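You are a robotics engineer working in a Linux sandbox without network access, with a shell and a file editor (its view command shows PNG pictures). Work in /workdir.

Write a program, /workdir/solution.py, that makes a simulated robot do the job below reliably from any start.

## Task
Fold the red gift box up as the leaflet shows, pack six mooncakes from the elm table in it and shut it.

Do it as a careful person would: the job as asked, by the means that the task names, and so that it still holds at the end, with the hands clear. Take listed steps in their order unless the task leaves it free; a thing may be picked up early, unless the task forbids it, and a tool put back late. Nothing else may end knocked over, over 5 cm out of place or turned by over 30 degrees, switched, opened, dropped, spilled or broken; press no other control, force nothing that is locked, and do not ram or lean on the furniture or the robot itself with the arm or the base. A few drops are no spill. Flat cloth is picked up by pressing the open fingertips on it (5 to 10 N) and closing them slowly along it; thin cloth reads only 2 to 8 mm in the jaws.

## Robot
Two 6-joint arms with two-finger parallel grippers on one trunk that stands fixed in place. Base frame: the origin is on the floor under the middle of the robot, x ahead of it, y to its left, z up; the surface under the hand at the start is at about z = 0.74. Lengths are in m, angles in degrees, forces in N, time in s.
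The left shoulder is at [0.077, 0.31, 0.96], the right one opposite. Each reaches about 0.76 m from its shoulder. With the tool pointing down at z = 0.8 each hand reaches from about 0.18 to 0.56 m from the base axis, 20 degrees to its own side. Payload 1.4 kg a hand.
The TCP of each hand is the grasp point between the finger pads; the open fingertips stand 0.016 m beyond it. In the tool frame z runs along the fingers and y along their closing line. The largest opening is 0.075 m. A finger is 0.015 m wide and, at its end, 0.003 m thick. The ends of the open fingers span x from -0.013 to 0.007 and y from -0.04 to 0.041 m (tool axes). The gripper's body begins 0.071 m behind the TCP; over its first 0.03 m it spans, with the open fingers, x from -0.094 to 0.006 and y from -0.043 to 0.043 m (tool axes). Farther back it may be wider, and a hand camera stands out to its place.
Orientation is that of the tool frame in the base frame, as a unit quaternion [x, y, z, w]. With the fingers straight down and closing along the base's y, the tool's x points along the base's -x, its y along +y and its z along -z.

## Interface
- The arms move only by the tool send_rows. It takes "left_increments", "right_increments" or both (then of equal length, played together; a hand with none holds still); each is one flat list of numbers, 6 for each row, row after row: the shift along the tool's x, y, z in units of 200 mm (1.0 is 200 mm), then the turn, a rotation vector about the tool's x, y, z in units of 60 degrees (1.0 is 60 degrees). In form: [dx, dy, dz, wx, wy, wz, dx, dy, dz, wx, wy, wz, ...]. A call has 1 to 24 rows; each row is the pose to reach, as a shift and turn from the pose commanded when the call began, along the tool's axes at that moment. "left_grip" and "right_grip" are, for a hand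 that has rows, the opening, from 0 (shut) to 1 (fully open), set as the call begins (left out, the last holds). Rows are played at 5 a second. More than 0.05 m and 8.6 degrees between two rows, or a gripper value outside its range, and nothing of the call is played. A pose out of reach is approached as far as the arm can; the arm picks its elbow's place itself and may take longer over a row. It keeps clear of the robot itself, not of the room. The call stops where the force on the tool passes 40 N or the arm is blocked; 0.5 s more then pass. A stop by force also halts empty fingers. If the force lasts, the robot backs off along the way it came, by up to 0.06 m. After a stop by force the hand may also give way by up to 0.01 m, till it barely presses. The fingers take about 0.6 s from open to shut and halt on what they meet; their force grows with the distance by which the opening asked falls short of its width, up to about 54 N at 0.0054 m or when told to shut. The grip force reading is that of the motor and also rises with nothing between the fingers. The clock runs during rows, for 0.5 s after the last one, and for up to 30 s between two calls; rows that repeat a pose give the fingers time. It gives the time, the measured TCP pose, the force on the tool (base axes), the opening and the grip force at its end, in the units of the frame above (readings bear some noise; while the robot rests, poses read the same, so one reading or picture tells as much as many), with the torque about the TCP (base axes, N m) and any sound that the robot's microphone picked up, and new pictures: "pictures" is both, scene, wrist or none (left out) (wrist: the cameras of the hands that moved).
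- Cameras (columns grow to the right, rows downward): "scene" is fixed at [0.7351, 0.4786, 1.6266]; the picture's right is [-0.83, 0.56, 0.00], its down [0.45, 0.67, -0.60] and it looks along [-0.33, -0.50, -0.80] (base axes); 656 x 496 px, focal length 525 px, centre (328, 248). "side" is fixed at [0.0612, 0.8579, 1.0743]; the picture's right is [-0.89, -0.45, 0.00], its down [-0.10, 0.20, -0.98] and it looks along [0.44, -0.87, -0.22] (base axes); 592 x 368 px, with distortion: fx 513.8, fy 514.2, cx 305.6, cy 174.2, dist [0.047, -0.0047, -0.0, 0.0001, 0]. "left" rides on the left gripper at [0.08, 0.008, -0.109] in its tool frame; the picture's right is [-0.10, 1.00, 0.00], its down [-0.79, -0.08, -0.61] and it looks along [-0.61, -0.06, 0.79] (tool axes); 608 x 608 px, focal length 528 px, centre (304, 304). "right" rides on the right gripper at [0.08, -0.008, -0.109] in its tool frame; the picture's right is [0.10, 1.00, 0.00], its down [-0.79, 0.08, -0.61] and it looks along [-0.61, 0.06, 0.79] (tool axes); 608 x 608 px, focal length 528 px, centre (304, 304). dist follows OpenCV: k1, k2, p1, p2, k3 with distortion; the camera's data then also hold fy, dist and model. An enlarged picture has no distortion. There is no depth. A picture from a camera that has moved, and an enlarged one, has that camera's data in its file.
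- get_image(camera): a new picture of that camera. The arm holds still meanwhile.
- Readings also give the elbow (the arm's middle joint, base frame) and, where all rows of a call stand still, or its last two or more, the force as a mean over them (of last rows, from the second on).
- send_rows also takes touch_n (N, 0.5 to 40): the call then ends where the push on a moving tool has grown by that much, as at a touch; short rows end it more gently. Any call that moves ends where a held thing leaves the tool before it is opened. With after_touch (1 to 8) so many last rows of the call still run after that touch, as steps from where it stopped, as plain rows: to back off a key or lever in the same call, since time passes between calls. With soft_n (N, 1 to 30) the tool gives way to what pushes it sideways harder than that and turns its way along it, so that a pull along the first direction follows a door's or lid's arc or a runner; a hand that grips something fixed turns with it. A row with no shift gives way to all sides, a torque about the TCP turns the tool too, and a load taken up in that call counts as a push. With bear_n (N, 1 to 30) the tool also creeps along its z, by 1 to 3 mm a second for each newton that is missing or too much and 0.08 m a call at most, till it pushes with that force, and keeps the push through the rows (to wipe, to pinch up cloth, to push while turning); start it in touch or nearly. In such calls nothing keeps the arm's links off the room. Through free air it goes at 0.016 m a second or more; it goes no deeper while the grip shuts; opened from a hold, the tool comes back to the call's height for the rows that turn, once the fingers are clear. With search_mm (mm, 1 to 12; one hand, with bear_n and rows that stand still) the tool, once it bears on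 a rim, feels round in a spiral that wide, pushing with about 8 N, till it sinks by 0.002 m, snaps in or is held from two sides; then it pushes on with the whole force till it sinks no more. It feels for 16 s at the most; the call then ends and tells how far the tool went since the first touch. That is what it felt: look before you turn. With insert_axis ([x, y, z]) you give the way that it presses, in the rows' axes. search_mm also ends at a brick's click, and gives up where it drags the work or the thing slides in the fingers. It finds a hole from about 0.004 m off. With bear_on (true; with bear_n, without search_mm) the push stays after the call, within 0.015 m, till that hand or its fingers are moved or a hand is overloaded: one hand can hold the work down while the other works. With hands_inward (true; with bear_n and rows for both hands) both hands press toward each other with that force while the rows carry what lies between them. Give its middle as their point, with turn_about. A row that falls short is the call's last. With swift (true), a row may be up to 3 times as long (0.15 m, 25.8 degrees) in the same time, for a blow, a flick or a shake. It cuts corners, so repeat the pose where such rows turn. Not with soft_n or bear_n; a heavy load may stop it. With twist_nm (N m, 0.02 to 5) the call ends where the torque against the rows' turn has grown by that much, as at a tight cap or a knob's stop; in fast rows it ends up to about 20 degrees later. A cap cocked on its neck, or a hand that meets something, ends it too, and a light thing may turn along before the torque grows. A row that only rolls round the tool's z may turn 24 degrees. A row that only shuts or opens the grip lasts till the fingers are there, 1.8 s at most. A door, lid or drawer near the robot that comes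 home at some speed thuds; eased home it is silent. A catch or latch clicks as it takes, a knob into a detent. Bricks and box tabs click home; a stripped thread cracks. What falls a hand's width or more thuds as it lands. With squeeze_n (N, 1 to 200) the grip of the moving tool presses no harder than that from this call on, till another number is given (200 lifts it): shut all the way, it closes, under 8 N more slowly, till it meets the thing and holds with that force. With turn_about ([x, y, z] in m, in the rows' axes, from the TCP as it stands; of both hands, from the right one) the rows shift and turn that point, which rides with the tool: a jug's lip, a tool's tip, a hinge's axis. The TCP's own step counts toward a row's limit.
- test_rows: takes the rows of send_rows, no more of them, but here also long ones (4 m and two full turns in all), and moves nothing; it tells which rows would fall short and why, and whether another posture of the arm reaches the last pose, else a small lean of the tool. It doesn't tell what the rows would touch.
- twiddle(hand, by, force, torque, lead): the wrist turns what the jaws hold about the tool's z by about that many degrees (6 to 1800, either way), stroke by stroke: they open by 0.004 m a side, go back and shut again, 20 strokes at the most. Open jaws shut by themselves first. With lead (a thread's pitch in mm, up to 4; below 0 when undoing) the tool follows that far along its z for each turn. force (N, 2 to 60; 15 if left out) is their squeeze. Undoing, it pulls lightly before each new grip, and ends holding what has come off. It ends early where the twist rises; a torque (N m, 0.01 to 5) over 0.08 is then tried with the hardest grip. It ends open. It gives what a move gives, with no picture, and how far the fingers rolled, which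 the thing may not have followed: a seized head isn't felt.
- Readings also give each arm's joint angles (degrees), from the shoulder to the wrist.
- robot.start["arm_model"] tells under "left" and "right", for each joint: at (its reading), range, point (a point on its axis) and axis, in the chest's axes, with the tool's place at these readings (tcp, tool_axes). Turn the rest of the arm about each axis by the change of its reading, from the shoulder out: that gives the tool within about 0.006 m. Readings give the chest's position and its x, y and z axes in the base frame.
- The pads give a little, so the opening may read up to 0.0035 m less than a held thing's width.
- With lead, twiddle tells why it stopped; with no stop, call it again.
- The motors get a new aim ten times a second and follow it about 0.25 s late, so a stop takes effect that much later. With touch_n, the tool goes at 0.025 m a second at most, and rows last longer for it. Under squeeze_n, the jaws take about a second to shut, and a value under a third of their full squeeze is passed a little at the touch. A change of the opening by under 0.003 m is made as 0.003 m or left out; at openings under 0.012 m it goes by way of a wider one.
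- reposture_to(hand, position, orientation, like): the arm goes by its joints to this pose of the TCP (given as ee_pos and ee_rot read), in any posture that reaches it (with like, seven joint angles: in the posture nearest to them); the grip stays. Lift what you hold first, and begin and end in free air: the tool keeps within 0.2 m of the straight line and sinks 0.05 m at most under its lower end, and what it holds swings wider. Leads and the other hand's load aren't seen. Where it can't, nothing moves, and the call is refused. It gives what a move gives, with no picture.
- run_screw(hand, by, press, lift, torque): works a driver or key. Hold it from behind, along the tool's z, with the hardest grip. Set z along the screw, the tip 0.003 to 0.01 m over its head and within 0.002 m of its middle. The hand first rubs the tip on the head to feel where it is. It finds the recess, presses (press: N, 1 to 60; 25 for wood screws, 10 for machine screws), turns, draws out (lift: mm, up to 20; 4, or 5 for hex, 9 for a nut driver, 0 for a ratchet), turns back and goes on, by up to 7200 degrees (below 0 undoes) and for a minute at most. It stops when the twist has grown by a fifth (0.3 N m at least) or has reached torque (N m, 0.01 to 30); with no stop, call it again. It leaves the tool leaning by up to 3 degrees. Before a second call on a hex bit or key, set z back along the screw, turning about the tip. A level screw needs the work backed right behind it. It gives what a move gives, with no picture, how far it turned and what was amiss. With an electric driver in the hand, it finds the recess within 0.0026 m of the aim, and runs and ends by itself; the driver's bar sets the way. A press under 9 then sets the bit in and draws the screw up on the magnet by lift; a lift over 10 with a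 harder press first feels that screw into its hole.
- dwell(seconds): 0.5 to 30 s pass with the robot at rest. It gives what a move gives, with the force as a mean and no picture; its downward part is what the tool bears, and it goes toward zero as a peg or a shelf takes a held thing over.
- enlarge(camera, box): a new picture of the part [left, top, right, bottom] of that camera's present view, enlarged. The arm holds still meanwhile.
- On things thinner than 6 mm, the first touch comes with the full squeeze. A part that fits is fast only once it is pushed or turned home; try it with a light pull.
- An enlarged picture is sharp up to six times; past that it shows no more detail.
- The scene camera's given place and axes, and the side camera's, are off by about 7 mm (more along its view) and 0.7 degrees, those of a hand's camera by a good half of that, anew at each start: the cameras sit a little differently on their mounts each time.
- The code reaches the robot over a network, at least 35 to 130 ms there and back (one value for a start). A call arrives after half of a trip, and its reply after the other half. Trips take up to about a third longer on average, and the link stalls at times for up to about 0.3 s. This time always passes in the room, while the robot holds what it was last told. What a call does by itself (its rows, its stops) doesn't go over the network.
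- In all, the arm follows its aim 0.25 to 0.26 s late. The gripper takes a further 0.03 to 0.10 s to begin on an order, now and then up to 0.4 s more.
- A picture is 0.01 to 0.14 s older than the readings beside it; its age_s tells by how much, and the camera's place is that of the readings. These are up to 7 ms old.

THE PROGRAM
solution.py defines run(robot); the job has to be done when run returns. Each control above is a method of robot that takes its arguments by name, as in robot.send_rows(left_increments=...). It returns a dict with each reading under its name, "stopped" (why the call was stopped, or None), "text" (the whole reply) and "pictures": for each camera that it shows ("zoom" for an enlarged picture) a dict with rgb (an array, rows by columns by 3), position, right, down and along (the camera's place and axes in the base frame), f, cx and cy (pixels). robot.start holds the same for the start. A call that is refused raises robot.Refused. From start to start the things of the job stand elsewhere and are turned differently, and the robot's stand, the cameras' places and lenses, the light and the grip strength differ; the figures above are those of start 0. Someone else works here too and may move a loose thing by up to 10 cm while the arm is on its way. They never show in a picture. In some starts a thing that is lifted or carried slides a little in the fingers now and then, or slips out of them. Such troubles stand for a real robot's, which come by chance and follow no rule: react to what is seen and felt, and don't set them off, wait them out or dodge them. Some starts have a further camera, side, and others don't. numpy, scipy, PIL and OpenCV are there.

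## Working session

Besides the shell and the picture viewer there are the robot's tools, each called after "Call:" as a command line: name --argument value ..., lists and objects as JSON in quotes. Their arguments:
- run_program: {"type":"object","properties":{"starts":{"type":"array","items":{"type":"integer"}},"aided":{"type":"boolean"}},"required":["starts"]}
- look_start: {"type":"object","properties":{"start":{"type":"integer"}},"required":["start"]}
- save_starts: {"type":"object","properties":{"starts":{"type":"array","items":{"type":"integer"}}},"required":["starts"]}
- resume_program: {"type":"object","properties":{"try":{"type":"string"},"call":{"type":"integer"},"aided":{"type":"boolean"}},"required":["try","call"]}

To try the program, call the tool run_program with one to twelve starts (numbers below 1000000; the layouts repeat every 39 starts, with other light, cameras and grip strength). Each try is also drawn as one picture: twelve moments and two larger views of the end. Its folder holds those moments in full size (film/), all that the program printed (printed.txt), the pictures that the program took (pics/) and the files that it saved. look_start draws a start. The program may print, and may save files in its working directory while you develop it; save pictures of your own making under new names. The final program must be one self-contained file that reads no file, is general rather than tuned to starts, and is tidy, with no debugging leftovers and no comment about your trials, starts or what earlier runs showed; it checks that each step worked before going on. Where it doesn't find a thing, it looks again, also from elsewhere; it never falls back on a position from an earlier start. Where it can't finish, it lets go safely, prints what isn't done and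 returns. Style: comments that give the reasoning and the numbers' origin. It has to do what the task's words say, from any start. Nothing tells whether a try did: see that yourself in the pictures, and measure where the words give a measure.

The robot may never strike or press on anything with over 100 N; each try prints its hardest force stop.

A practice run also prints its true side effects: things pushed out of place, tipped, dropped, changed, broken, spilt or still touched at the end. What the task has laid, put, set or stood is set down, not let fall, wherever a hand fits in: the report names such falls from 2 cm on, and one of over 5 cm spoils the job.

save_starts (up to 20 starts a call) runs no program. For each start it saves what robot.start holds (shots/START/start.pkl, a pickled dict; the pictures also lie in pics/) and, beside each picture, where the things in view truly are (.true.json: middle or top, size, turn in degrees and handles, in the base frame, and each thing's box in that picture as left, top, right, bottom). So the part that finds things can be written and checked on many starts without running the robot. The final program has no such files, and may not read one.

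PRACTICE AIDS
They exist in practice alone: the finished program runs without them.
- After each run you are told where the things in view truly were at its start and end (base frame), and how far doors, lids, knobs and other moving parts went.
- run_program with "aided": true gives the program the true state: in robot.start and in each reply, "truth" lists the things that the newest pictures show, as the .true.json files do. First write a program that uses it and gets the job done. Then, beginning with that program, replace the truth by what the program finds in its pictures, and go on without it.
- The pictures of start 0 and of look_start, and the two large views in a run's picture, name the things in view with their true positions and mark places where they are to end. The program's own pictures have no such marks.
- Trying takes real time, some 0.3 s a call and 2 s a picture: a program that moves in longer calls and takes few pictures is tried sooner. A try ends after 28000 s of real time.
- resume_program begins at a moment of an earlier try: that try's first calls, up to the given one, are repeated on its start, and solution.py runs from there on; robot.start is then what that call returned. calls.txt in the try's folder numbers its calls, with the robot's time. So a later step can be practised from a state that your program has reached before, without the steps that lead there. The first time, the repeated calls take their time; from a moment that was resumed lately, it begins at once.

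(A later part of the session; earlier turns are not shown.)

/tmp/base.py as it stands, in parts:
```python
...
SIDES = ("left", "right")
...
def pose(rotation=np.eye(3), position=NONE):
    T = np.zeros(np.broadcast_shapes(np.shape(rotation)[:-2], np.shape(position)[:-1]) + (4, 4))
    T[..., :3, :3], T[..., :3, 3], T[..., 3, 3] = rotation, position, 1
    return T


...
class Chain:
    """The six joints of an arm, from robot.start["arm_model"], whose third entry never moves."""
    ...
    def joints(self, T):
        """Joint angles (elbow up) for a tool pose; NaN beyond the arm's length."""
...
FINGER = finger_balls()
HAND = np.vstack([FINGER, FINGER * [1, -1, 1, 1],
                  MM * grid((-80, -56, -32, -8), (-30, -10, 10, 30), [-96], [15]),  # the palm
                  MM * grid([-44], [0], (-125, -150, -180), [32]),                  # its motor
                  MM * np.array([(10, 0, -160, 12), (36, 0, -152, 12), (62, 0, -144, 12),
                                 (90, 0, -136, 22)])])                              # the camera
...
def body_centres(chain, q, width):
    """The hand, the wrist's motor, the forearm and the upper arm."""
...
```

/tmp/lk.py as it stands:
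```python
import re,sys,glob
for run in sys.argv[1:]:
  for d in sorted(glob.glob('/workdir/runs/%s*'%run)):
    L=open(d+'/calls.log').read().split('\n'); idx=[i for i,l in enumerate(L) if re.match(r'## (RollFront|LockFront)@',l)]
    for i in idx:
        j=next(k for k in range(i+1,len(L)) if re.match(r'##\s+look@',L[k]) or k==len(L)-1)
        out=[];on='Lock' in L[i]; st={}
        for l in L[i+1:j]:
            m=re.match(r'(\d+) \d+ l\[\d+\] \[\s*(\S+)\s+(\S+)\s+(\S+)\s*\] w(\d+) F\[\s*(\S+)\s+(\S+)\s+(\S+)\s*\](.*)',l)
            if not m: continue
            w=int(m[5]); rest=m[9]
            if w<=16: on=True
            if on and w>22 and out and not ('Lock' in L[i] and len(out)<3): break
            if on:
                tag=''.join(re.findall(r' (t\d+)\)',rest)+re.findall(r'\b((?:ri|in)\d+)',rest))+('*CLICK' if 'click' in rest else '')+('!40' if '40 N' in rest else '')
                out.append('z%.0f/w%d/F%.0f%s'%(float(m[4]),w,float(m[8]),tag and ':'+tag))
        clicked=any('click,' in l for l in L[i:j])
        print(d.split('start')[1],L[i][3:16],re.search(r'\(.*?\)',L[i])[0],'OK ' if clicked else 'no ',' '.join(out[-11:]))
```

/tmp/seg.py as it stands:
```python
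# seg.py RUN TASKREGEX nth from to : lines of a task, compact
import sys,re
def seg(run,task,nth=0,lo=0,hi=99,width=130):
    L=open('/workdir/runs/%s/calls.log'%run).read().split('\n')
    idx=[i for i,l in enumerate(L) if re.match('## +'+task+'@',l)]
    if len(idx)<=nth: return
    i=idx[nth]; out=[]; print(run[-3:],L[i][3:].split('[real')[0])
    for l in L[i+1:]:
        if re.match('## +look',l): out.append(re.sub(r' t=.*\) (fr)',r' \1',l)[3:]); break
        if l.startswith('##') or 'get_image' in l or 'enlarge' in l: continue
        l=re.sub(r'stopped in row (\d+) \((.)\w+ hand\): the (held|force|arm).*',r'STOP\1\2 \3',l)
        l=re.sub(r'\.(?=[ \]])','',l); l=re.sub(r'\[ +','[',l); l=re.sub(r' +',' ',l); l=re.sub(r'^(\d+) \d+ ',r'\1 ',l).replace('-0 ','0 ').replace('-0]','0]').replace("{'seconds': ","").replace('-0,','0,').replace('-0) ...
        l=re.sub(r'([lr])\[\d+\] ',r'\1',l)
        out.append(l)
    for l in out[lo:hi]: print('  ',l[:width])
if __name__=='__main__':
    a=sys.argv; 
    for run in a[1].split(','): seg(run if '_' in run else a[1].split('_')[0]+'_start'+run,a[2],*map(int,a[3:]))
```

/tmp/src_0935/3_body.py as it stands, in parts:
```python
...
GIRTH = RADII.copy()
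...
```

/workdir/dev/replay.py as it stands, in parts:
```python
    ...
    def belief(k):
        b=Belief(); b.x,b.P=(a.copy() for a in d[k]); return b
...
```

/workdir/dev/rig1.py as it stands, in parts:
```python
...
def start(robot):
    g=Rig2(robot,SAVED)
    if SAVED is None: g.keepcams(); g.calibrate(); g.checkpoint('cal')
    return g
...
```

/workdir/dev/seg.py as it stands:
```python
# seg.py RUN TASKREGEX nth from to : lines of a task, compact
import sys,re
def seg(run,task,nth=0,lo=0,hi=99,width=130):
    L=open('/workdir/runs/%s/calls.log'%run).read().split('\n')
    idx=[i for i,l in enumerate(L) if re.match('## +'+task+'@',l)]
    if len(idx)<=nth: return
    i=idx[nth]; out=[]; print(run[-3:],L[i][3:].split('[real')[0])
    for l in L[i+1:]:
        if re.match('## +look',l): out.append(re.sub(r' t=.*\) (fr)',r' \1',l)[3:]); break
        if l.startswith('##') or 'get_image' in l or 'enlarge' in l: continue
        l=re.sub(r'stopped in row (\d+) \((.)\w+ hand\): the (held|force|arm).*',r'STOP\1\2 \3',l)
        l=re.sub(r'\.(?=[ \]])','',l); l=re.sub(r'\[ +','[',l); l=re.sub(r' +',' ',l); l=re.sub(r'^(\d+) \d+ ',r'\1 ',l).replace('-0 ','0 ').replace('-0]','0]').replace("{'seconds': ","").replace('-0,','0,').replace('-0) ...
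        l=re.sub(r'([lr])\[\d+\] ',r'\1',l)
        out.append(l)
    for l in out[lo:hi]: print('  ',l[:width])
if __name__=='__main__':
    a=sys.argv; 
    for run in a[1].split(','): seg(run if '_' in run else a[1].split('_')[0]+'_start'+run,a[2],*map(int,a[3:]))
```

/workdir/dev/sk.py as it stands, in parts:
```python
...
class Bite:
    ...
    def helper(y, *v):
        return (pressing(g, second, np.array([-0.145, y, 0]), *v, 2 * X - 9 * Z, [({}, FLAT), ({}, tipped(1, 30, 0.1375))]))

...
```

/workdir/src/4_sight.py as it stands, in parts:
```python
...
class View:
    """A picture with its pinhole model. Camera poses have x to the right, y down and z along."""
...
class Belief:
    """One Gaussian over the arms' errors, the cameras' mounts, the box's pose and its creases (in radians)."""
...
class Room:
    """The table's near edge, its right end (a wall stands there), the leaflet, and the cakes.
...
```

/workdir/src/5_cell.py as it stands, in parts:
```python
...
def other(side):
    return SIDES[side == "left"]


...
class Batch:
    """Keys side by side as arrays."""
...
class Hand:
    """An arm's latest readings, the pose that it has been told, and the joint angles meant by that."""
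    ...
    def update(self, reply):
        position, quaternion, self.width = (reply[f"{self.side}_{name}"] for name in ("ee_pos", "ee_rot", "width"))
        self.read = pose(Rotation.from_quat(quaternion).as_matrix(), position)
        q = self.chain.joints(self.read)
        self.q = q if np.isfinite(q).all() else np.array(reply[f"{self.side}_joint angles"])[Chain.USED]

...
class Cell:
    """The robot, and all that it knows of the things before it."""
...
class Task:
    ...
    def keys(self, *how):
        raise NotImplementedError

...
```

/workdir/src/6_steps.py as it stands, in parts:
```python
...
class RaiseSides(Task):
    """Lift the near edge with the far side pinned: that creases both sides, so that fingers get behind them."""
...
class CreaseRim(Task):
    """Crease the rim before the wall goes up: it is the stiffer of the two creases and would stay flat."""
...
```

```bash
cd /workdir; sed -n 15,17p runs/099_start97/calls.txt | cut -c1-600; ls /tmp/*.py | tr '\n' ' '; grep -l "other arm" /tmp/*.py dev/*.py; sed -n 38,46p runs/099_start87/calls.log | cut -c1-200; sed -n 144,152p runs/099_start91/calls.log | cut -c1-200; grep -n "RaiseSides@\|CreaseRim@" runs/099_start{87,91,92,94}/out.txt | cut -c1-200
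```

```text
15 22.5 s send_rows
16 23.5 s send_rows
17 24.7 s send_rows
/tmp/a.py /tmp/amb.py /tmp/b.py /tmp/base.py /tmp/ck.py /tmp/ck2.py /tmp/ck3.py /tmp/ck4.py /tmp/ck5.py /tmp/e.py /tmp/e1.py /tmp/e2.py /tmp/e3.py /tmp/e4.py /tmp/lag.py /tmp/lay.py /tmp/limit.py /tmp/lk.py /tmp/p12.py /tmp/r1.py /tmp/r2.py /tmp/r3.py /tmp/r4.py /tmp/s1.py /tmp/s2.py /tmp/saved.py /tmp/seg.py /tmp/sl.py /tmp/st3.py /tmp/t.py /tmp/t1.py /tmp/t2.py /tmp/t3.py /tmp/t4.py /tmp/t5.py /tmp/t6.py /tmp/ta.py /tmp/tb.py /tmp/v1.py /tmp/v2.py /tmp/v3.py /tmp/v4.py 32 52 l[8] [ -2. -95.   2.] w31 F[-1.  0.  8.] r[8] [ -1. 160.   3.] w30 F[0. 1. 8.] B(-8,-1,-0)   
33 55 l[8] [ -57. -102.    2.] w31 F[3. 0. 6.] r[8] [-60. 154.   2.] w30 F[6. 2. 6.] B(-51,-7,1)   
34 56 l[5] [ -56. -103.   48.] w31 F[ 2. -0. -1.] r[5] [-63. 153.  49.] w30 F[4. 2. 0.] B(-52,-7,1)   
35 59 l[13] [ 175. -125.  307.] w75 F[-1.  1.  0.] r[13] [117. 302. 237.] w74 F[ 1. -1. -0.] B(-26,-4,0)   
36 59 enlarge  
37 59 get_image {'camera': 'left'} 
38 59 get_image {'camera': 'right'} 
##   look@38 t=59 v3 0.8s B(0.435,0.029,172)  | err(8,3,0.0)   cakes 6+0
## RaiseSides@38 0.90 right ((30, 30), 74, -0.03, 30, -1) (-0.045, 35, 90, 0)  [real 65 cpu 10]
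122 248 l[3] [ 73. -71.  23.] w22 F[ 0.  1. -0.] B(-9,-1,-0) li1 ba-1  
123 249 l[3] [ 79. -72.  70.] w22 F[ 0.  0. -1.] B(-9,-1,-0)   
124 251 r[6] [  0. 160.  69.] w60 F[-0. -0. -1.] B(-9,-1,-0)   
125 255 l[15] [178. -70. 239.] w75 F[-1.  0.  0.] r[15] [-13. 313. 240.] w74 F[-0.  0.  0.] B(-9,-1,-0)   
126 255 enlarge  
127 255 get_image {'camera': 'left'} 
128 255 get_image {'camera': 'right'} 
##   look@128 t=255 v3 0.9s B(0.390,0.034,153) sN82 sF85 feN85 feF-5 beN86 beF86 | err(7,4,0.0)   cakes 6+0
## feF@128 0.79 left (147, 24, -1, 34) (0.19, 0, 180, 0)  [real 326 cpu 15]
runs/099_start87/out.txt:6:RaiseSides@38 0.90 right ((30, 30), 74, -0.03, 30, -1) (-0.045, 35, 90, 0)  [real 65 cpu 10]
runs/099_start87/out.txt:12:RaiseSides@50 0.78 left ((38, 22), 74, 0.03, -30, 1) (0.02, 35, 270, 0)  [real 79 cpu 12]
runs/099_start87/out.txt:40:CreaseRim@248 0.98 left (12, -0.018, 30, -1) (0.04, 0, 180, 0)  [real 533 cpu 35]
runs/099_start91/out.txt:2:RaiseSides@20 0.60 left ((38, 22), 74, 0.03, -30, 1) (0.045, 5, 270, 0)  [real 28 cpu 5]
runs/099_start91/out.txt:16:CreaseRim@144 0.54 left (12, -0.018, 30, -1) (0.04, 0, 180, 0)  [real 373 cpu 17]
runs/099_start91/out.txt:20:CreaseRim@158 0.56 left (20, -0.018, 30, -1) (0.04, 0, 180, 0)  [real 397 cpu 19]
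runs/099_start91/out.txt:24:CreaseRim@172 0.53 left (20, -0.018, 30, -1) (0.04, 0, 180, 0)  [real 418 cpu 20]
runs/099_start91/out.txt:28:CreaseRim@186 0.48 left (12, -0.018, 30, -1) (0.04, 30, 300, 0)  [real 439 cpu 21]
runs/099_start92/out.txt:6:RaiseSides@38 0.90 right ((30, 30), 74, -0.03, 30, -1) (-0.045, 35, 90, 0)  [real 68 cpu 10]
runs/099_start92/out.txt:12:RaiseSides@50 0.89 right ((38, 22), 74, -0.03, 30, -1) (-0.02, 35, 90, 0)  [real 85 cpu 12]
runs/099_start92/out.txt:18:RaiseSides@62 0.78 left ((38, 22), 74, 0, -30, 1) (0.045, 5, 210, -90)  [real 99 cpu 13]
runs/099_start92/out.txt:36:CreaseRim@205 0.83 left (12, -0.018, 30, -1) (0.04, 0, 180, 0)  [real 475 cpu 25]
runs/099_start94/out.txt:2:RaiseSides@20 0.90 right ((38, 22), 74, 0, 30, -1) (-0.045, 35, 90, 0)  [real 27 cpu 5]
runs/099_start94/out.txt:8:RaiseSides@32 0.90 right ((38, 22), 74, -0.03, 30, -1) (-0.02, 35, 90, 0)  [real 45 cpu 6]
runs/099_start94/out.txt:28:CreaseRim@185 0.73 left (12, -0.018, 30, -1) (0.04, 30, 300, 0)  [real 434 cpu 20]
```

```bash
cd /workdir; cat dev/base.py; cat dev/mock.py
```

```text
import os
os.environ.setdefault('OMP_NUM_THREADS','1'); os.environ.setdefault('OPENBLAS_NUM_THREADS','1')
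import glob,pickle,sys,json,time
for f in sorted(glob.glob('/workdir/src/[1-7]_*.py')): exec(compile(open(f).read(),f,'exec'))
np.set_printoptions(precision=2,suppress=True,linewidth=200)
cv2.setNumThreads(1)
# kinematic dry run: python3 dev/mock.py 3 5 7 [-v]
exec(open('/workdir/dev/base.py').read())
VERB='-v' in sys.argv
class Fake:
    class Refused(Exception): pass
    def __init__(s,n):
        s.start=pickle.load(open(f'/workdir/shots/{n}/start.pkl','rb'))
        s.T={k:pose(Rotation.from_quat(s.start[k+'_ee_rot']).as_matrix(),s.start[k+'_ee_pos']) for k in SIDES}
        s.w={k:.075 for k in SIDES}; s.t=0; s.calls=0; s.pics=0
        s.things=[t for f in glob.glob(f'/workdir/shots/{n}/pics/*.true.json') for t in json.load(open(f))['things']]
    def reply(s):
        r={'stopped':None,'time':s.t}
        for k in SIDES:
            r[k+'_ee_pos']=s.T[k][:3,3].tolist(); r[k+'_ee_rot']=Rotation.from_matrix(s.T[k][:3,:3]).as_quat().tolist(); r[k+'_width']=s.w[k]; r[k+'_joint angles']=s.start[k+'_joint angles']
        s.calls+=1
        if s.calls>3000: raise SystemExit('too many calls')
        return r
    def send_rows(s,**a):
        ns=set()
        for k in SIDES:
            if k+'_grip' in a:
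                assert k+'_increments' in a, 'grip without rows'
                assert 0<=a[k+'_grip']<=1
                s.w[k]=a[k+'_grip']*.075
            if k+'_increments' in a:
                R=np.reshape(a[k+'_increments'],(-1,6)); ns.add(len(R)); assert 1<=len(R)<=24 and np.isfinite(R).all()
                Ts=pose(Rotation.from_rotvec(R[:,3:]*np.radians(60)).as_matrix(),R[:,:3]*.2)
                st=inverse(np.concatenate([[np.eye(4)],Ts[:-1]]))@Ts
                d,an=length(st[:,:3,3]).max(),np.degrees(length(rotvec(st))).max()
                if d>.05 or an>8.6: print('   !!! ROW LIMIT',d,an)
                s.T[k]=s.T[k]@Ts[-1]
        assert len(ns)==1
        s.t+=ns.pop()*.2+.6
        return s.reply()
    def dwell(s,seconds): s.t+=seconds; return s.reply()
def m_cal(c):
    r=c.robot; b=next(t for t in r.things if t['name']=='red gift box')
    c.belief.box=on_table(*b['centre'][:2],b['yaw'])
    views=[c.belief.admit(View(r.start['pictures'][n],c.hands,n)) for n in ('scene',*SIDES)]
    c.room.survey(c.belief,views)
    for t in r.things:
        if t['name']=='mooncake':
            p=np.array([*t['centre'][:2],TABLE+CAKE_HEIGHT])
            if all(length(p-o)>.02 for o in c.room.loose): c.room.loose.append(p)
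    print('box',b['centre'][:2],b['yaw']%360,'edge %.2f end %.2f'%(c.room.edge,c.room.end),'leaflet x %.2f'%c.room.leaflet[:,0].min(),len(c.room.loose),'cakes')
    m_look(c)
def m_look(c,*a,**k):
    lookouts = {side: c.lookouts(side) for side in sorted(SIDES, key=lambda side: -c.tip(side)[2, 3])}
    c.travel({side: keys[0] for side, keys in lookouts.items()}); c.robot.pics+=3
def m_glance(c,side,*a,**k): c.robot.pics+=1
Cell.calibrate,Cell.look,Cell.glance=m_cal,m_look,m_glance
Cell.check_grip=lambda *a,**k:None
Cell.picture=lambda c,n:None
_admit=Belief.admit
Belief.admit=lambda b,v: v and _admit(b,v)
Room.notice=lambda r,b,v:list(r.loose)
Belief.discover=lambda b,v:1
_lk=RollFront.lock
def lk(s,*a): _lk(s,*a); s.cell.clicks=2
RollFront.lock=lk
_both=Cell.both
def both(c,keys,*a,**k):
    _both(c,keys,*a,**k)
    for side in keys:
        q=c.joints(side,Batch(keys[side][-1:],c.belief.folds),c.belief.box)[0][0]
        c.robot.true=getattr(c.robot,'true',{}); c.robot.true[side]=(c.robot.T[side].copy(),q); c.hands[side].q=q
Cell.both=both
_upd=Hand.update
def cls(c):
    for s in c.__subclasses__(): yield s; yield from cls(s)
LOG=[]
def wrap(C):
    f=C.__dict__.get('do')
    if not f: return
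    def do(s,way,aid):
        t=s.cell.robot.t
        w=way
        sc=min(w.score,aid.score if aid else 9)
        LOG.append((s.name,getattr(s,'planned',sc)))
        if VERB: print('  %-22s %5.2f'%(s.name,getattr(s,'planned',sc)),w.side,w.how,'%.2f'%w.score,aid and (aid.how,round(aid.score,2)),'t=%.0f cpu=%.1f'%(t,time.process_time()-C0), ('-> %s %.0f'%(s.goal[:2,3],yaw_of(s.goal)%360)) if hasattr(s,'goal') else (way.task.cake[:2].round(2),apply(s.cell.belief.box,aid.task.top)[:2].round(2),'high %.3f'%max(k.T[2,3] for k in s.course(way,aid)[2])) if isinstance(s,MoveCake) else '')
        return f(s,way,aid)
    C.do=do
for C in list(cls(Task)): wrap(C)
def wrapplan(C):
    f=C.__dict__['plan']
    def plan(s,box,*a,**k):
        r=f(s,box,*a,**k)
        if np.allclose(box,s.cell.belief.box): s.planned=r[0]
        return r
    C.plan=plan
for C in [Task]+list(cls(Task)):
    if 'plan' in C.__dict__: wrapplan(C)
def short(n): return n if isinstance(n,str) else ''.join(w[0] for w in n[0].split())+'NF'[n[1]<0]
if __name__=='__main__':
  for n in [int(a) for a in sys.argv[1:] if a[0]!='-']:
    print('==',n,end=' '); C0=time.process_time(); LOG.clear()
    r=Fake(n); run(r)
    print('  ',' '.join('%s:%.1f'%(short(a).replace('cake ','c'),b) if b<.45 else short(a).replace('cake ','c') for a,b in LOG))
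    print('   sim %.0f s, %d calls, %d pics, cpu %.0f'%(r.t,r.calls,r.pics,time.process_time()-C0),flush=True)
```

```bash
cd /workdir; cat /tmp/t6.py | head -30; cat > dev/cp.py <<'EOF'
exec(open('/workdir/dev/base.py').read())
def load(run,n):
    cp=pickle.load(open(glob.glob('/workdir/runs/%s*/cp/%s.pkl'%(run,n))[0],'rb')); start=cp['start']; c=Cell.__new__(Cell)
    chest=pose(np.transpose(start["chest axes"]),start["chest position"])
    c.hands={s:Hand(s,Chain(start["arm_model"][s],chest),start) for s in SIDES}
    for s in SIDES: vars(c.hands[s]).update(cp['hands'][s])
    c.belief,c.room=Belief(),Room(); vars(c.belief).update(cp['belief']); vars(c.room).update(cp['room']); vars(c).update(cp['rest']); c.scene=View(cp['scene'],c.hands,'scene')
    return c
EOF
cat > /tmp/m1.py <<'EOF'
exec(open('/workdir/dev/cp.py').read())
N=len(HAND)
def nm(i): return ('fing%d'%i if i<2*len(FINGER) else 'palm%d'%i if i<N-7 else 'mot%d'%(i-N+7) if i<N-4 else 'cam%d'%(i-N+4) if i<N else 'arm%d'%(i-N))
def near(c,sa,ka,sb,kb,tag):
    out=[]
    qa=c.joints(sa,Batch([ka],c.belief.folds),c.belief.box); qb=c.joints(sb,Batch([kb],c.belief.folds),c.belief.box)
    for i,j in ((1,0),(1,1)):
        a=body_centres(c.hands[sa].chain,qa[i][0],ka.width); b=body_centres(c.hands[sb].chain,qb[j][0],kb.width)
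        D=cdist(a,b)-GIRTH[:,None]-GIRTH
        o=np.argsort(D.ravel())[:4]
        out.append(' '.join('%s-%s:%.0f'%(nm(k//len(b)),nm(k%len(b)),D.ravel()[k]*1000) for k in o))
    print(tag,'| cmd-true',out[0],'| cmd-cmd',out[1])
for run,n,side,how,ah in [('099_start87',38,'right',((30,30),74,-0.03,30,-1),(-0.045,35,90,0)),('099_start92',38,'right',((30,30),74,-0.03,30,-1),(-0.045,35,90,0)),('099_start92',50,'right',((38,22),74,-0.03,30,-1),(-0.02,35,90,0)),('099_start94',20,'right',((38,22),74,0,30,-1),(-0.045,35,90,0)),('099_start94',32,'right',((38,22),74,-0.03,30,-1),(-0.02,35,90,0))]:
    c=load(run,n); t=RaiseSides(c); near(c,other(side),t.helper.keys(*ah)[1],side,t.keys(*how)[0],run+' %d'%n)
for n,how,ah in [(144,(12,-0.018,30,-1),(0.04,0,180,0)),(158,(20,-0.018,30,-1),(0.04,0,180,0)),(186,(12,-0.018,30,-1),(0.04,30,300,0))]:
    c=load('099_start91',n); t=CreaseRim(c)
    for k in range(2,9): near(c,'left',t.keys(*how)[k],'right',t.helper.keys(*ah)[1],'91 %d k%d'%(n,k))
EOF
python3 /tmp/m1.py; python3 dev/seg.py 099_start91 CreaseRim 0 0 14 200; python3 dev/seg.py 099_start87 RaiseSides 0 0 8 200
```

```text
import sys; sys.argv=['x']
exec(open('/workdir/dev/mock.py').read().replace("if __name__=='__main__':","if False:"))
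np.set_printoptions(precision=1,suppress=True)
r=Fake(32); c=Cell(r); c.calibrate(); c.room.loose=[]; c.room.packed=list(SPOTS); c.belief.lock()
for back,lid in ((12,16),(52,50)):
  c.belief.expect({'back':back,'lid':lid,'flap':70,('wing',1):86,('wing',-1):86,('back ear',1):86,('back ear',-1):86})
  t=ShutLid(c)
  for pl in ((.42,.06,166),(.44,.03,180),(.45,.06,156),(.39,.06,172)):
    s,w,a=t.plan(on_table(*pl)); print(pl,round(s,2),w and (w.how,round(w.score,2)),a and (a.how,round(a.score,2)))
  for k in (t.keys(0,1) if back<20 else t.helper.keys(45,0,1)):
    ends=[apply(k.T,[0,sg*k.width/2,0])[1:]*1000 for sg in (1,-1)]; print(*ends,'F',k.force[1:],'at',apply(k.T,k.at)[1:]*1000,{n:round(v) for n,v in k.folds.items()})
099_start87 38 | cmd-true arm7-mot2:53 arm8-arm3:58 arm7-arm3:58 arm6-mot2:60 | cmd-cmd arm7-mot2:53 arm8-arm3:58 arm7-arm3:58 arm6-mot2:60
099_start92 38 | cmd-true arm8-arm3:53 arm7-mot2:54 arm7-arm3:55 arm6-mot2:62 | cmd-cmd arm8-arm3:53 arm7-mot2:54 arm7-arm3:55 arm6-mot2:62
099_start92 50 | cmd-true arm7-mot2:41 arm8-arm3:42 arm7-arm3:42 arm6-mot2:48 | cmd-cmd arm7-mot2:41 arm8-arm3:42 arm7-arm3:42 arm6-mot2:48
099_start94 20 | cmd-true arm7-arm3:54 arm6-mot2:56 arm7-mot2:57 arm8-arm3:61 | cmd-cmd arm7-arm3:54 arm6-mot2:56 arm7-mot2:57 arm8-arm3:61
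099_start94 32 | cmd-true arm6-mot2:67 arm7-mot2:71 arm7-arm3:71 arm5-mot2:72 | cmd-cmd arm6-mot2:67 arm7-mot2:71 arm7-arm3:71 arm5-mot2:72
91 144 k2 | cmd-true fing71-fing33:26 fing71-fing34:27 fing70-fing32:28 fing71-fing32:29 | cmd-cmd mot2-arm3:41 arm2-arm3:42 fing71-mot2:42 fing70-mot2:44
91 144 k3 | cmd-true arm3-arm3:34 arm2-arm3:38 fing71-palm79:42 mot2-mot2:44 | cmd-cmd mot2-arm3:43 fing71-mot2:43 fing70-mot2:45 fing69-mot2:48
91 144 k4 | cmd-true fing71-mot2:50 fing53-fing30:56 fing49-fing30:56 fing57-fing30:56 | cmd-cmd fing71-arm3:54 fing71-mot2:58 palm72-arm3:61 fing70-mot2:61
91 144 k5 | cmd-true fing71-mot2:60 palm72-mot2:62 fing70-mot2:64 fing49-fing30:65 | cmd-cmd palm72-arm3:64 fing71-arm3:64 fing70-arm3:68 palm76-arm3:70
91 144 k6 | cmd-true fing71-mot2:54 palm72-mot2:55 fing70-mot2:58 fing38-fing30:60 | cmd-cmd palm72-arm3:54 fing71-arm3:56 fing70-arm3:60 palm76-arm3:61
91 144 k7 | cmd-true palm72-mot2:49 fing71-mot2:50 palm72-arm3:52 fing70-mot2:54 | cmd-cmd palm72-arm3:46 fing71-arm3:50 palm76-arm3:54 fing70-arm3:54
91 144 k8 | cmd-true palm72-mot2:42 fing71-mot2:47 fing41-fing30:51 fing45-fing30:51 | cmd-cmd palm72-arm3:42 fing71-arm3:50 palm76-arm3:52 fing70-arm3:56
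91 158 k2 | cmd-true fing71-fing33:27 fing71-fing34:28 fing70-fing32:29 fing71-fing32:29 | cmd-cmd mot2-arm3:41 arm2-arm3:42 fing71-mot2:42 arm3-arm3:44
91 158 k3 | cmd-true arm3-arm3:35 arm2-arm3:39 fing71-palm79:43 mot2-mot2:45 | cmd-cmd mot2-arm3:43 fing71-mot2:44 fing70-mot2:45 fing69-mot2:49
91 158 k4 | cmd-true fing71-mot2:51 fing53-fing30:57 fing49-fing30:57 fing57-fing30:57 | cmd-cmd fing71-arm3:55 fing71-mot2:59 palm72-arm3:62 fing70-mot2:63
91 158 k5 | cmd-true fing71-mot2:62 palm72-mot2:64 fing70-mot2:66 fing49-fing30:66 | cmd-cmd palm72-arm3:65 fing71-arm3:66 fing70-arm3:70 palm76-arm3:72
91 158 k6 | cmd-true fing71-mot2:60 palm72-mot2:62 fing38-fing30:62 fing37-fing30:63 | cmd-cmd palm72-arm3:60 fing71-arm3:61 fing70-arm3:65 palm76-arm3:67
91 158 k7 | cmd-true fing38-fing30:61 fing37-fing30:62 fing36-fing30:63 fing41-fing30:63 | cmd-cmd palm72-arm3:64 fing71-arm3:65 fing70-arm3:68 palm76-arm3:69
91 158 k8 | cmd-true fing38-fing30:52 fing41-fing30:53 fing37-fing30:54 fing45-fing30:54 | cmd-cmd palm72-arm3:56 fing71-arm3:62 palm76-arm3:64 fing70-arm3:66
91 186 k2 | cmd-true fing70-fing71:32 fing69-fing71:32 fing71-fing71:35 fing68-fing71:36 | cmd-cmd fing65-palm72:88 fing69-palm72:88 fing68-palm72:89 fing64-palm72:89
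91 186 k3 | cmd-true fing69-fing71:32 fing70-fing71:33 fing68-fing71:34 fing65-fing71:35 | cmd-cmd fing61-palm72:102 fing57-palm72:102 fing60-palm72:103 fing53-palm72:103
91 186 k4 | cmd-true fing71-palm72:50 fing71-fing71:50 fing70-fing71:50 fing65-fing71:51 | cmd-cmd fing38-palm72:107 fing41-palm72:107 fing38-fing71:107 fing45-palm72:107
91 186 k5 | cmd-true fing65-fing71:58 fing61-fing71:58 fing64-fing71:59 fing57-fing71:60 | cmd-cmd fing36-fing71:116 fing36-palm72:117 fing39-palm72:117 fing37-palm72:117
91 186 k6 | cmd-true fing53-fing71:59 fing49-fing71:59 fing57-fing71:59 fing45-fing71:60 | cmd-cmd fing36-palm72:113 fing37-palm72:114 fing38-palm72:114 fing39-palm72:115
91 186 k7 | cmd-true fing45-fing71:56 fing49-fing71:56 fing41-fing71:57 fing53-fing71:57 | cmd-cmd palm72-arm3:109 fing37-palm72:110 fing36-palm72:110 fing38-palm72:110
91 186 k8 | cmd-true fing57-fing71:51 fing61-fing71:51 fing53-fing71:53 fing65-fing71:53 | cmd-cmd fing38-palm72:101 fing37-palm72:101 fing36-palm72:102 fing41-palm72:102
t91 CreaseRim@144 0.54 left (12, -0.018, 30, -1) (0.04, 0, 180, 0)  
   145 l[22 -138 54] w70 F[0 1 0] r[0 41 74] w60 F[2 4 -1] B(-7,-4,0) 
   147 r[-1 40 1] w59 F[0 -3 21] B(-7,-4,0) 
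   149 l[21 -139 2] w70 F[2 1 6] B(-8,-5,-1) 
   150 l[20 -126 4] w70 F[0 -3 3] B(-8,-5,-1) 
   151 l[21 -124 5] w75 F[0 1 0] B(-8,-5,-1) 
   152 l[23 -132 60] w75 F[0 0 -1] B(-8,-5,-1) 
   153 r[-2 37 4] w68 F[1 1 0] B(-8,-3,-1) 
   154 r[0 41 57] w68 F[0 -1 0] B(-8,-3,-1) 
   155 l[224 -128 240] w75 F[0 0 1] r[-16 311 243] w75 F[0 0 2] B(-8,-3,-1) 
     look@158 t=312 v3 1.6s B(0.395,0.032,152) sN82 sF83 feN85 feF87 beN86 beF86 | err(8,3,0.5)   cakes 6+0
t87 RaiseSides@38 0.90 right ((30, 30), 74, -0.03, 30, -1) (-0.045, 35, 90, 0)  
   39 l[-104 -44 54] w0 F[1 1 -1] r[118 34 59] w70 F[1 1 0] B(-8,-3,0) 
   41 l[-103 -44 4] w0 F[5 0 8] B(-8,-3,0) 
   42 r[117 33 58] w75 F[1 1 0] B(-8,-3,0) 
   43 r[117 33 58] w75 F[1 2 -1] B(-8,-3,0) 
   44 r[117 33 58] w75 F[0 1 0] B(-8,-3,0) 
   45 l[-99 -45 7] w24 F[-2 1 -1] B(-9,-3,0) 
   46 l[-98 -81 46] w24 F[-1 -1 0] B(-9,-3,0) 
   47 l[193 -125 310] w75 F[0 -1 0] r[133 297 238] w75 F[-1 0 2] B(-9,-3,0) 
```

```bash
cd /workdir; python3 /tmp/lk.py 099 | cut -c1-420
```

```text
100 RollFront@205 (20, -1) no  z7/w15/F-0:t1in96ri74 z7/w15/F0:t1 z19/w15/F-4:t5in98 z19/w14/F-3:t5 z17/w14/F-1:t4 z6/w14/F1:in100ri72 z4/w14/F8 z3/w14/F11 z5/w14/F1
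100 RollFront@259 (0, -1) no  z3/w13/F-1:in108ri70 z3/w13/F1 z21/w13/F-0 z22/w10/F-0 z20/w10/F4 z19/w10/F9 z19/w10/F16 z14/w10/F18 z9/w14/F-1
100 RollFront@315 (0, -1) no  z4/w13/F0:in105ri70 z4/w13/F-0 z24/w13/F0 z24/w11/F1 z23/w11/F4 z22/w11/F10 z18/w11/F13 z12/w11/F17 z5/w14/F0:!40
100 RollFront@354 (0, -1) OK  z4/w13/F0:in108ri70 z4/w13/F0 z21/w13/F-1 z22/w9/F-0:in111 z21/w9/F4 z20/w9/F10 z19/w9/F14 z18/w9/F18:ri72in108 z13/w14/F-1:in98ri81*CLICK
112 RollFront@208 (20, -1) OK  z6/w13/F1:in98ri81*CLICK z6/w13/F-1 z26/w13/F-1 z26/w9/F0 z25/w14/F-0
80 RollFront@218 (20, -1) no  z6/w13/F0:in108ri70 z6/w13/F0 z24/w13/F-1 z24/w10/F0 z23/w10/F5 z21/w10/F9 z20/w10/F14 z16/w10/F17 z12/w14/F0
80 RollFront@267 (20, -1) OK  z6/w12/F-0:in106ri70 z6/w12/F1 z16/w12/F-5:t4 z16/w12/F1:t4 z12/w10/F1:t3in108 z5/w9/F2:in110 z3/w9/F7:ri72 z2/w9/F10:in105ri75 z5/w14/F2:in101ri80
83 RollFront@201 (20, -1) OK  z10/w12/F-1:t1in105ri70 z5/w19/F2 z5/w19/F1 z5/w13/F1 z22/w13/F-0 z22/w11/F0 z21/w11/F5 z20/w9/F9:in108 z19/w9/F16 z17/w9/F21:ri81in99*CLICK z6/w14/F0:in96!40
87 RollFront@279 (20, -1) no  z7/w13/F1:in108ri70 z6/w13/F1 z24/w13/F-0 z25/w10/F-0 z23/w10/F5 z22/w10/F10 z20/w10/F14 z15/w10/F16 z5/w14/F2:!40
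87 RollFront@320 (20, -1) OK  z5/w11/F1:in107ri70 z24/w14/F-1 z24/w9/F0:in110 z23/w9/F4 z21/w9/F7:ri76in104 z19/w9/F14:ri80in100*CLICK z15/w14/F-0:in98
91 RollFront@228 (20, -1) no  z7/w13/F0:in108ri70 z6/w13/F1 z24/w13/F-0 z24/w10/F-1 z23/w10/F3 z22/w10/F9 z18/w10/F12 z12/w10/F14 z9/w14/F0
91 RollFront@279 (20, -1) OK  z6/w13/F1 z26/w13/F-0 z26/w9/F-1:in111 z25/w9/F4 z23/w9/F10 z22/w9/F14 z21/w9/F18:ri76in104 z19/w14/F-1:in98ri81*CLICK
92 RollFront@236 (0, -1) no  z6/w13/F1:in104ri70 z5/w13/F2 z16/w13/F-4:t3 z17/w11/F-4:t3in106 z11/w11/F-1:t1 z7/w11/F5 z5/w11/F9 z1/w11/F12 z3/w14/F-0
92 RollFront@286 (20, -1) no  z5/w12/F0:in105ri70 z5/w12/F0 z24/w12/F-1 z24/w10/F-0 z23/w10/F3 z21/w10/F9 z16/w10/F12 z10/w11/F12 z6/w14/F-0
92 RollFront@332 (20, -1) no  z5/w13/F0:in104ri70 z5/w13/F-1 z14/w13/F-5:t3 z14/w13/F-1:t3 z12/w11/F-0:t3in106 z5/w11/F-0 z3/w11/F7 z1/w11/F10 z4/w14/F2
92 RollFront@389 (0, -1) no  z3/w13/F-0:in103ri71 z15/w13/F-3:t4 z15/w13/F-4:t5 z11/w13/F-1:t3 z3/w13/F3 z1/w13/F8 z-1/w13/F11 z2/w13/F1
92 RollFront@433 (0, -1) no  z3/w14/F-1:in102ri71 z16/w14/F-4:t5 z16/w13/F-2:t5 z11/w13/F-1:t3 z2/w13/F3 z1/w13/F8 z-1/w13/F12 z2/w13/F1
94 RollFront@227 (20, -1) no  z6/w13/F0:in108ri70 z6/w13/F0 z24/w13/F-1 z24/w10/F0 z24/w10/F4 z23/w10/F10 z19/w10/F12 z12/w10/F14 z7/w15/F-1
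94 RollFront@275 (20, -1) OK  z6/w14/F-0 z24/w13/F0 z24/w9/F0 z24/w14/F0
95 RollFront@216 (20, -1) OK  z6/w13/F1:in108ri70 z6/w13/F-1 z23/w13/F-1 z24/w9/F0:in111 z23/w9/F4 z23/w9/F11 z22/w9/F16 z21/w9/F21:ri73in108 z18/w14/F-0:in98ri80*CLICK
```

```bash
cd /workdir; python3 dev/seg.py 099_start87,83,91 ShutLid 0 0 14 170; python3 /tmp/t6.py 2>&1 | tail -42 | head -20
```

```text
t87 ShutLid@547 0.53 left (0, -1) (55, -35, 1)  
   548 l[0 -83 78] w20 F[-1 0 0] r[1 284 64] w0 F[0 0 0] B(-11,-1,0) 
   550 l[0 -72 26] w20 F[-1 2 5] B(-12,-1,1) 
   551 r[-1 279 62] w0 F[0 0 -1] B(-12,-9,2 t4) ri89 in90 li10 STOP1l held
   552 l[3 -87 13] w20 F[0 0 0] r[-1 265 55] w0 F[-2 0 -3] B(-14,-20,4 t10) STOP2l held
   553 l[3 -86 12] w20 F[-1 -1 4] r[-3 226 43] w0 F[0 1 1] B(-14,-20,4 t10) 
   554 l[4 -84 13] w22 F[1 -5 5] r[-3 76 57] w0 F[2 7 4] B(-14,-19,4 t7) ba57 li14 
   555 l[4 -83 13] w22 F[1 -5 6] r[-2 53 61] w0 F[2 5 4] B(-14,-19,4 t6) ba91 beN91 
   556 dwell 4} fr89 ri90 in88 ba91 li15 feN90 feF90 beN91
   557 l[7 -84 11] w20 F[0 0 0] r[0 94 87] w0 F[-1 1 0] B(-10,-18,1 t11) in88 ri91 li12 ba44 STOP7l held
   558 l[5 -86 10] w21 F[0 -1 4] r[7 15 90] w0 F[3 5 6] B(-14,-22,3 t10) li50 ba91 
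   559 dwell 4} fr89 ri91 in88 ba91 li50 feN90 feF90 beN91
   560 l[5 -86 13] w27 F[-1 -1 -3] B(-14,-23,3) li47 
   561 l[1 -110 57] w25 F[-1 0 0] B(-11,-36,1) li40 STOP4l held
   562 l[1 -106 139] w25 F[1 -1 -3] B(-11,-36,1) fl68 beF90 
t83 ShutLid@466 0.60 left (35, -1) (55, 0, 1)  
   467 l[2 -81 81] w19 F[1 0 0] r[0 284 59] w0 F[0 0 1] B(-2,-4,1) 
   469 l[2 -76 30] w18 F[-2 0 5] B(-7,-3,1 t12) ri90 in89 
   470 r[0 226 37] w0 F[0 0 1] B(-5,-7,1) 
   471 l[4 -70 27] w20 F[2 -5 8] r[-6 68 51] w0 F[1 6 2] B(-5,-7,1) ba91 li21 beF90 
   472 l[4 -70 27] w20 F[0 -6 8] r[-6 67 50] w0 F[1 9 3] B(-5,-7,1) li24 beF93 
   473 dwell 4} fr89 ri90 in89 ba91 li24 feN90 feF90 beF99
   474 l[2 -72 27] w20 F[1 -1 9] r[0 10 89] w0 F[2 3 2] B(-5,-7,2) li53 
   475 dwell 4} fr89 ri90 in89 ba91 li53 fl70 feN90 feF90
   476 l[5 -71 28] w26 F[0 -1 -1] B(-7,-6,1) 
   477 l[-1 -103 142] w26 F[-1 -1 -1] B(-7,-6,1) beN90 beF90 
   478 l[0 -55 141] w70 F[-1 -1 0] B(-7,-6,1) 
   480 l[3 -57 78] w70 F[3 0 3] B(-5,-4,0) li72 
   481 r[1 105 29] w0 F[1 1 3] B(-5,-4,0) 
   482 r[-2 74 30] w0 F[0 1 -1] B(-5,-5,0) 
t91 ShutLid@517 0.39 left (35, -1) (55, 0, 1)  
   518 l[0 -80 84] w19 F[1 0 0] r[2 282 61] w0 F[-3 1 -1] B(-13,-3,0) 
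   520 l[6 -71 29] w20 F[-1 0 9] B(-13,-3,0) 
   521 r[-1 225 40] w0 F[-1 1 -1] B(-13,-3,0) 
   522 l[6 -67 30] w20 F[-1 -6 7] r[-2 75 48] w0 F[2 5 2] B(-13,-3,0) ba88 li21 beF89 
   523 l[6 -67 30] w20 F[0 -4 8] r[-7 72 47] w0 F[1 9 4] B(-13,-3,0) ba91 beF92 
   524 dwell 4} fr90 ri79 in100 ba91 li22 feN90 feF90 beF97
   525 l[6 -70 28] w20 F[1 0 7] r[1 11 90] w0 F[0 0 1] B(-13,-3,0) li54 
   526 dwell 4} fr89 ri79 in100 ba91 li54 fl70 feN90 feF90
   527 l[3 -69 32] w26 F[0 0 0] B(-13,-3,0) 
   528 l[2 -106 139] w26 F[1 1 -1] B(-13,-3,0) beF90 
   529 l[0 -56 142] w70 F[0 0 0] B(-13,-3,0) 
   531 l[3 -58 75] w70 F[-1 0 3] B(-13,-2,0) li74 
   532 r[-1 106 31] w0 F[0 0 0] B(-13,-2,0) 
   533 r[1 74 29] w0 F[1 1 -1] B(-12,-4,0) beN90 
box [0.422, 0.037] 181.0 edge 0.27 end -0.44 leaflet x 0.69 6 cakes
(0.42, 0.06, 166) 0.49 ((35, -1), np.float64(0.91)) ((45, 0, 1), np.float64(1.02))
(0.44, 0.03, 180) 0.25 ((0, -1), np.float64(0.39)) ((55, -35, 1), np.float64(0.25))
(0.45, 0.06, 156) 0.58 ((35, -1), np.float64(0.92)) ((55, 0, 1), np.float64(0.8))
(0.39, 0.06, 172) 0.5 ((35, -1), np.float64(0.64)) ((55, 0, 1), np.float64(0.77))
[-74.  85.] [-89.  73.] F [0. 0.] at [-81.5  79. ] {}
[-62.  40.] [-77.  28.] F [  0. -10.] at [-69.5  34. ] {}
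[-124.5   67.9] [-139.5   55.9] F [0. 0.] at [-132.    61.9] {}
[-71.1 140.8] [-141.1  140.8] F [0. 0.] at [-71.1 140.8] {'back': 88, 'lid': 74, 'flap': 70}
[-21.1 140.8] [-91.1 140.8] F [0. 0.] at [-21.1 140.8] {'back': 88, 'lid': 74, 'flap': 70}
[-21.1  75.8] [-91.1  75.8] F [ 0. -3.] at [-21.1  75.8] {'back': 88, 'lid': 74, 'flap': 70}
[ 0.3 70.3] [-69.7  71.5] F [ 2. -3.] at [ 0.3 70.3] {'back': 88, 'lid': 73, 'flap': 70}
[14.8 69. ] [-55.   73.8] F [ 7. -4.] at [14.8 69. ] {'back': 88, 'lid': 70, 'flap': 108}
[12.  61.4] [-57.9  57.7] F [ 7.  -4.5] at [12.  61.4] {'back': 88, 'lid': 77, 'flap': 108}
[10.  52.3] [-58.7  39. ] F [ 7.  -4.5] at [10.  52.3] {'back': 88, 'lid': 85, 'flap': 108}
[ 4.7 51.1] [-65.2  47.5] F [ 2. -8.] at [ 4.7 51.1] {'back': 88, 'lid': 86, 'flap': 99}
[ 4.2 44.9] [-65.5  51. ] F [ 0. -9.] at [ 4.2 44.9] {'back': 88, 'lid': 91, 'flap': 90}
[  4.2 104.9] [-65.5 111. ] F [0. 0.] at [  4.2 104.9] {'back': 88, 'lid': 91, 'flap': 90}
(0.42, 0.06, 166) 0.56 ((35, -1), np.float64(0.91)) ((55, 20, 1), np.float64(0.93))
(0.44, 0.03, 180) 0.39 ((35, -1), np.float64(0.76)) ((55, 0, 1), np.float64(1.04))
```

```bash
cd /workdir; python3 dev/seg.py 099_start87 ShutLid 1 0 12 190; grep -n "ShutLid@\|look@5[6-9]\|look@6" runs/099_start87/out.txt | cut -c1-230
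```

```text
t87 ShutLid@572 0.55 left (0, -1) (55, -35, 1)  
   573 l[-2 -79 80] w20 F[0 0 0] r[1 174 199] w0 F[0 0 0] B(-11,-1,0) sF89 
   575 l[1 -78 26] w20 F[-1 2 6] B(-12,-5,0 t8) 
   576 r[-10 152 157] w0 F[1 1 4] B(-13,-8,1) fl84 li34 
   577 l[-2 -73 27] w20 F[0 -5 8] r[-26 30 146] w0 F[5 8 13] B(-21,-7,5) fl87 li83 
   578 dwell 4} fr89 ri92 in87 li81 fl87 feN90 feF90 wF86
   579 l[-2 -75 25] w20 F[-1 0 7] r[11 17 72] w0 F[1 0 0] B(-20,-7,4) ba11 
   580 dwell 4} fr89 ri92 in87 ba11 sN89 feN90 feF90 beN87
   581 l[3 -72 29] w26 F[0 0 -1] B(-19,-6,5) 
   582 l[1 -105 139] w26 F[-2 0 -1] B(-19,-6,5) 
   583 l[1 -56 141] w70 F[1 -1 0] B(-19,-6,5) 
   585 l[0 -59 70] w70 F[0 0 0] B(-19,-6,5) 
   586 r[0 105 30] w0 F[0 1 1] B(-19,-6,5) ba0 li24 wN83 
79:ShutLid@547 0.53 left (0, -1) (55, -35, 1)  [real 1165 cpu 84]
85:  look@572 t=1023 v3 2.8s B(0.412,0.128,186) fr89 ri91 in88 ba58 li26 fl73 sN89 sF89 feN90 feF90 beN87 beF87 wN85 wF86 | err(11,1,-0.2) ri-11 li-5 in+11  cakes 0+6
86:ShutLid@572 0.55 left (0, -1) (55, -35, 1)  [real 1242 cpu 87]
87:  look@598 t=1079 v3 1.0s B(0.421,0.117,190) fr89 ri92 in87 ba9 li29 fl59 sN89 sF89 feN90 feF90 beN87 beF87 wN82 wF86 | err(11,1,-0.0) ri-12 in+12 STALE? fl=101 VISION FAIL cakes 0+6
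88:ShutLid@598 0.57 left (0, -1) (55, -35, 1)  [real 1319 cpu 89]
90:  look@619 t=1121 v3 3.7s B(0.410,0.205,190) fr89 ri92 in87 ba32 li45 fl66 sN89 sF89 feN90 feF90 beN86 beF87 wN80 wF86 | err(11,0,-0.2) ri-12 in+12  cakes 0+6
91:  look@623 t=1129 v3 1.0s B(0.410,0.205,190) fr89 ri92 in87 ba32 li45 fl66 sN89 sF89 feN90 feF90 beN86 beF87 wN80 wF86 | err(11,0,-0.2) ri-12 in+12  cakes 0+6
92:ShutLid@623 -0.15 left (20, -1) (45, 0, 1)  [real 1398 cpu 101]
93:  look@649 t=1184 v3 2.6s B(0.401,0.256,186) fr89 ri92 in87 ba44 li36 fl59 sN89 sF89 feN90 feF90 beN87 beF87 wN79 wF86 | err(10,1,0.2) ri-12  cakes 0+6
94:ShutLid@649 0.53 left (0, -1) (45, -35, 1)  [real 1472 cpu 104]
95:  look@675 t=1239 v3 3.0s B(0.407,0.304,178) fr89 ri92 in87 ba36 li33 fl59 sN89 sF89 feN90 feF90 beN87 beF87 wN77 wF81 | err(10,2,-0.3)   cakes 0+6
96:  look@679 t=1246 v3 0.9s B(0.407,0.304,178) fr89 ri92 in87 ba36 li33 fl59 sN89 sF89 feN90 feF90 beN87 beF87 wN77 wF81 | err(10,2,-0.3)   cakes 0+6
```

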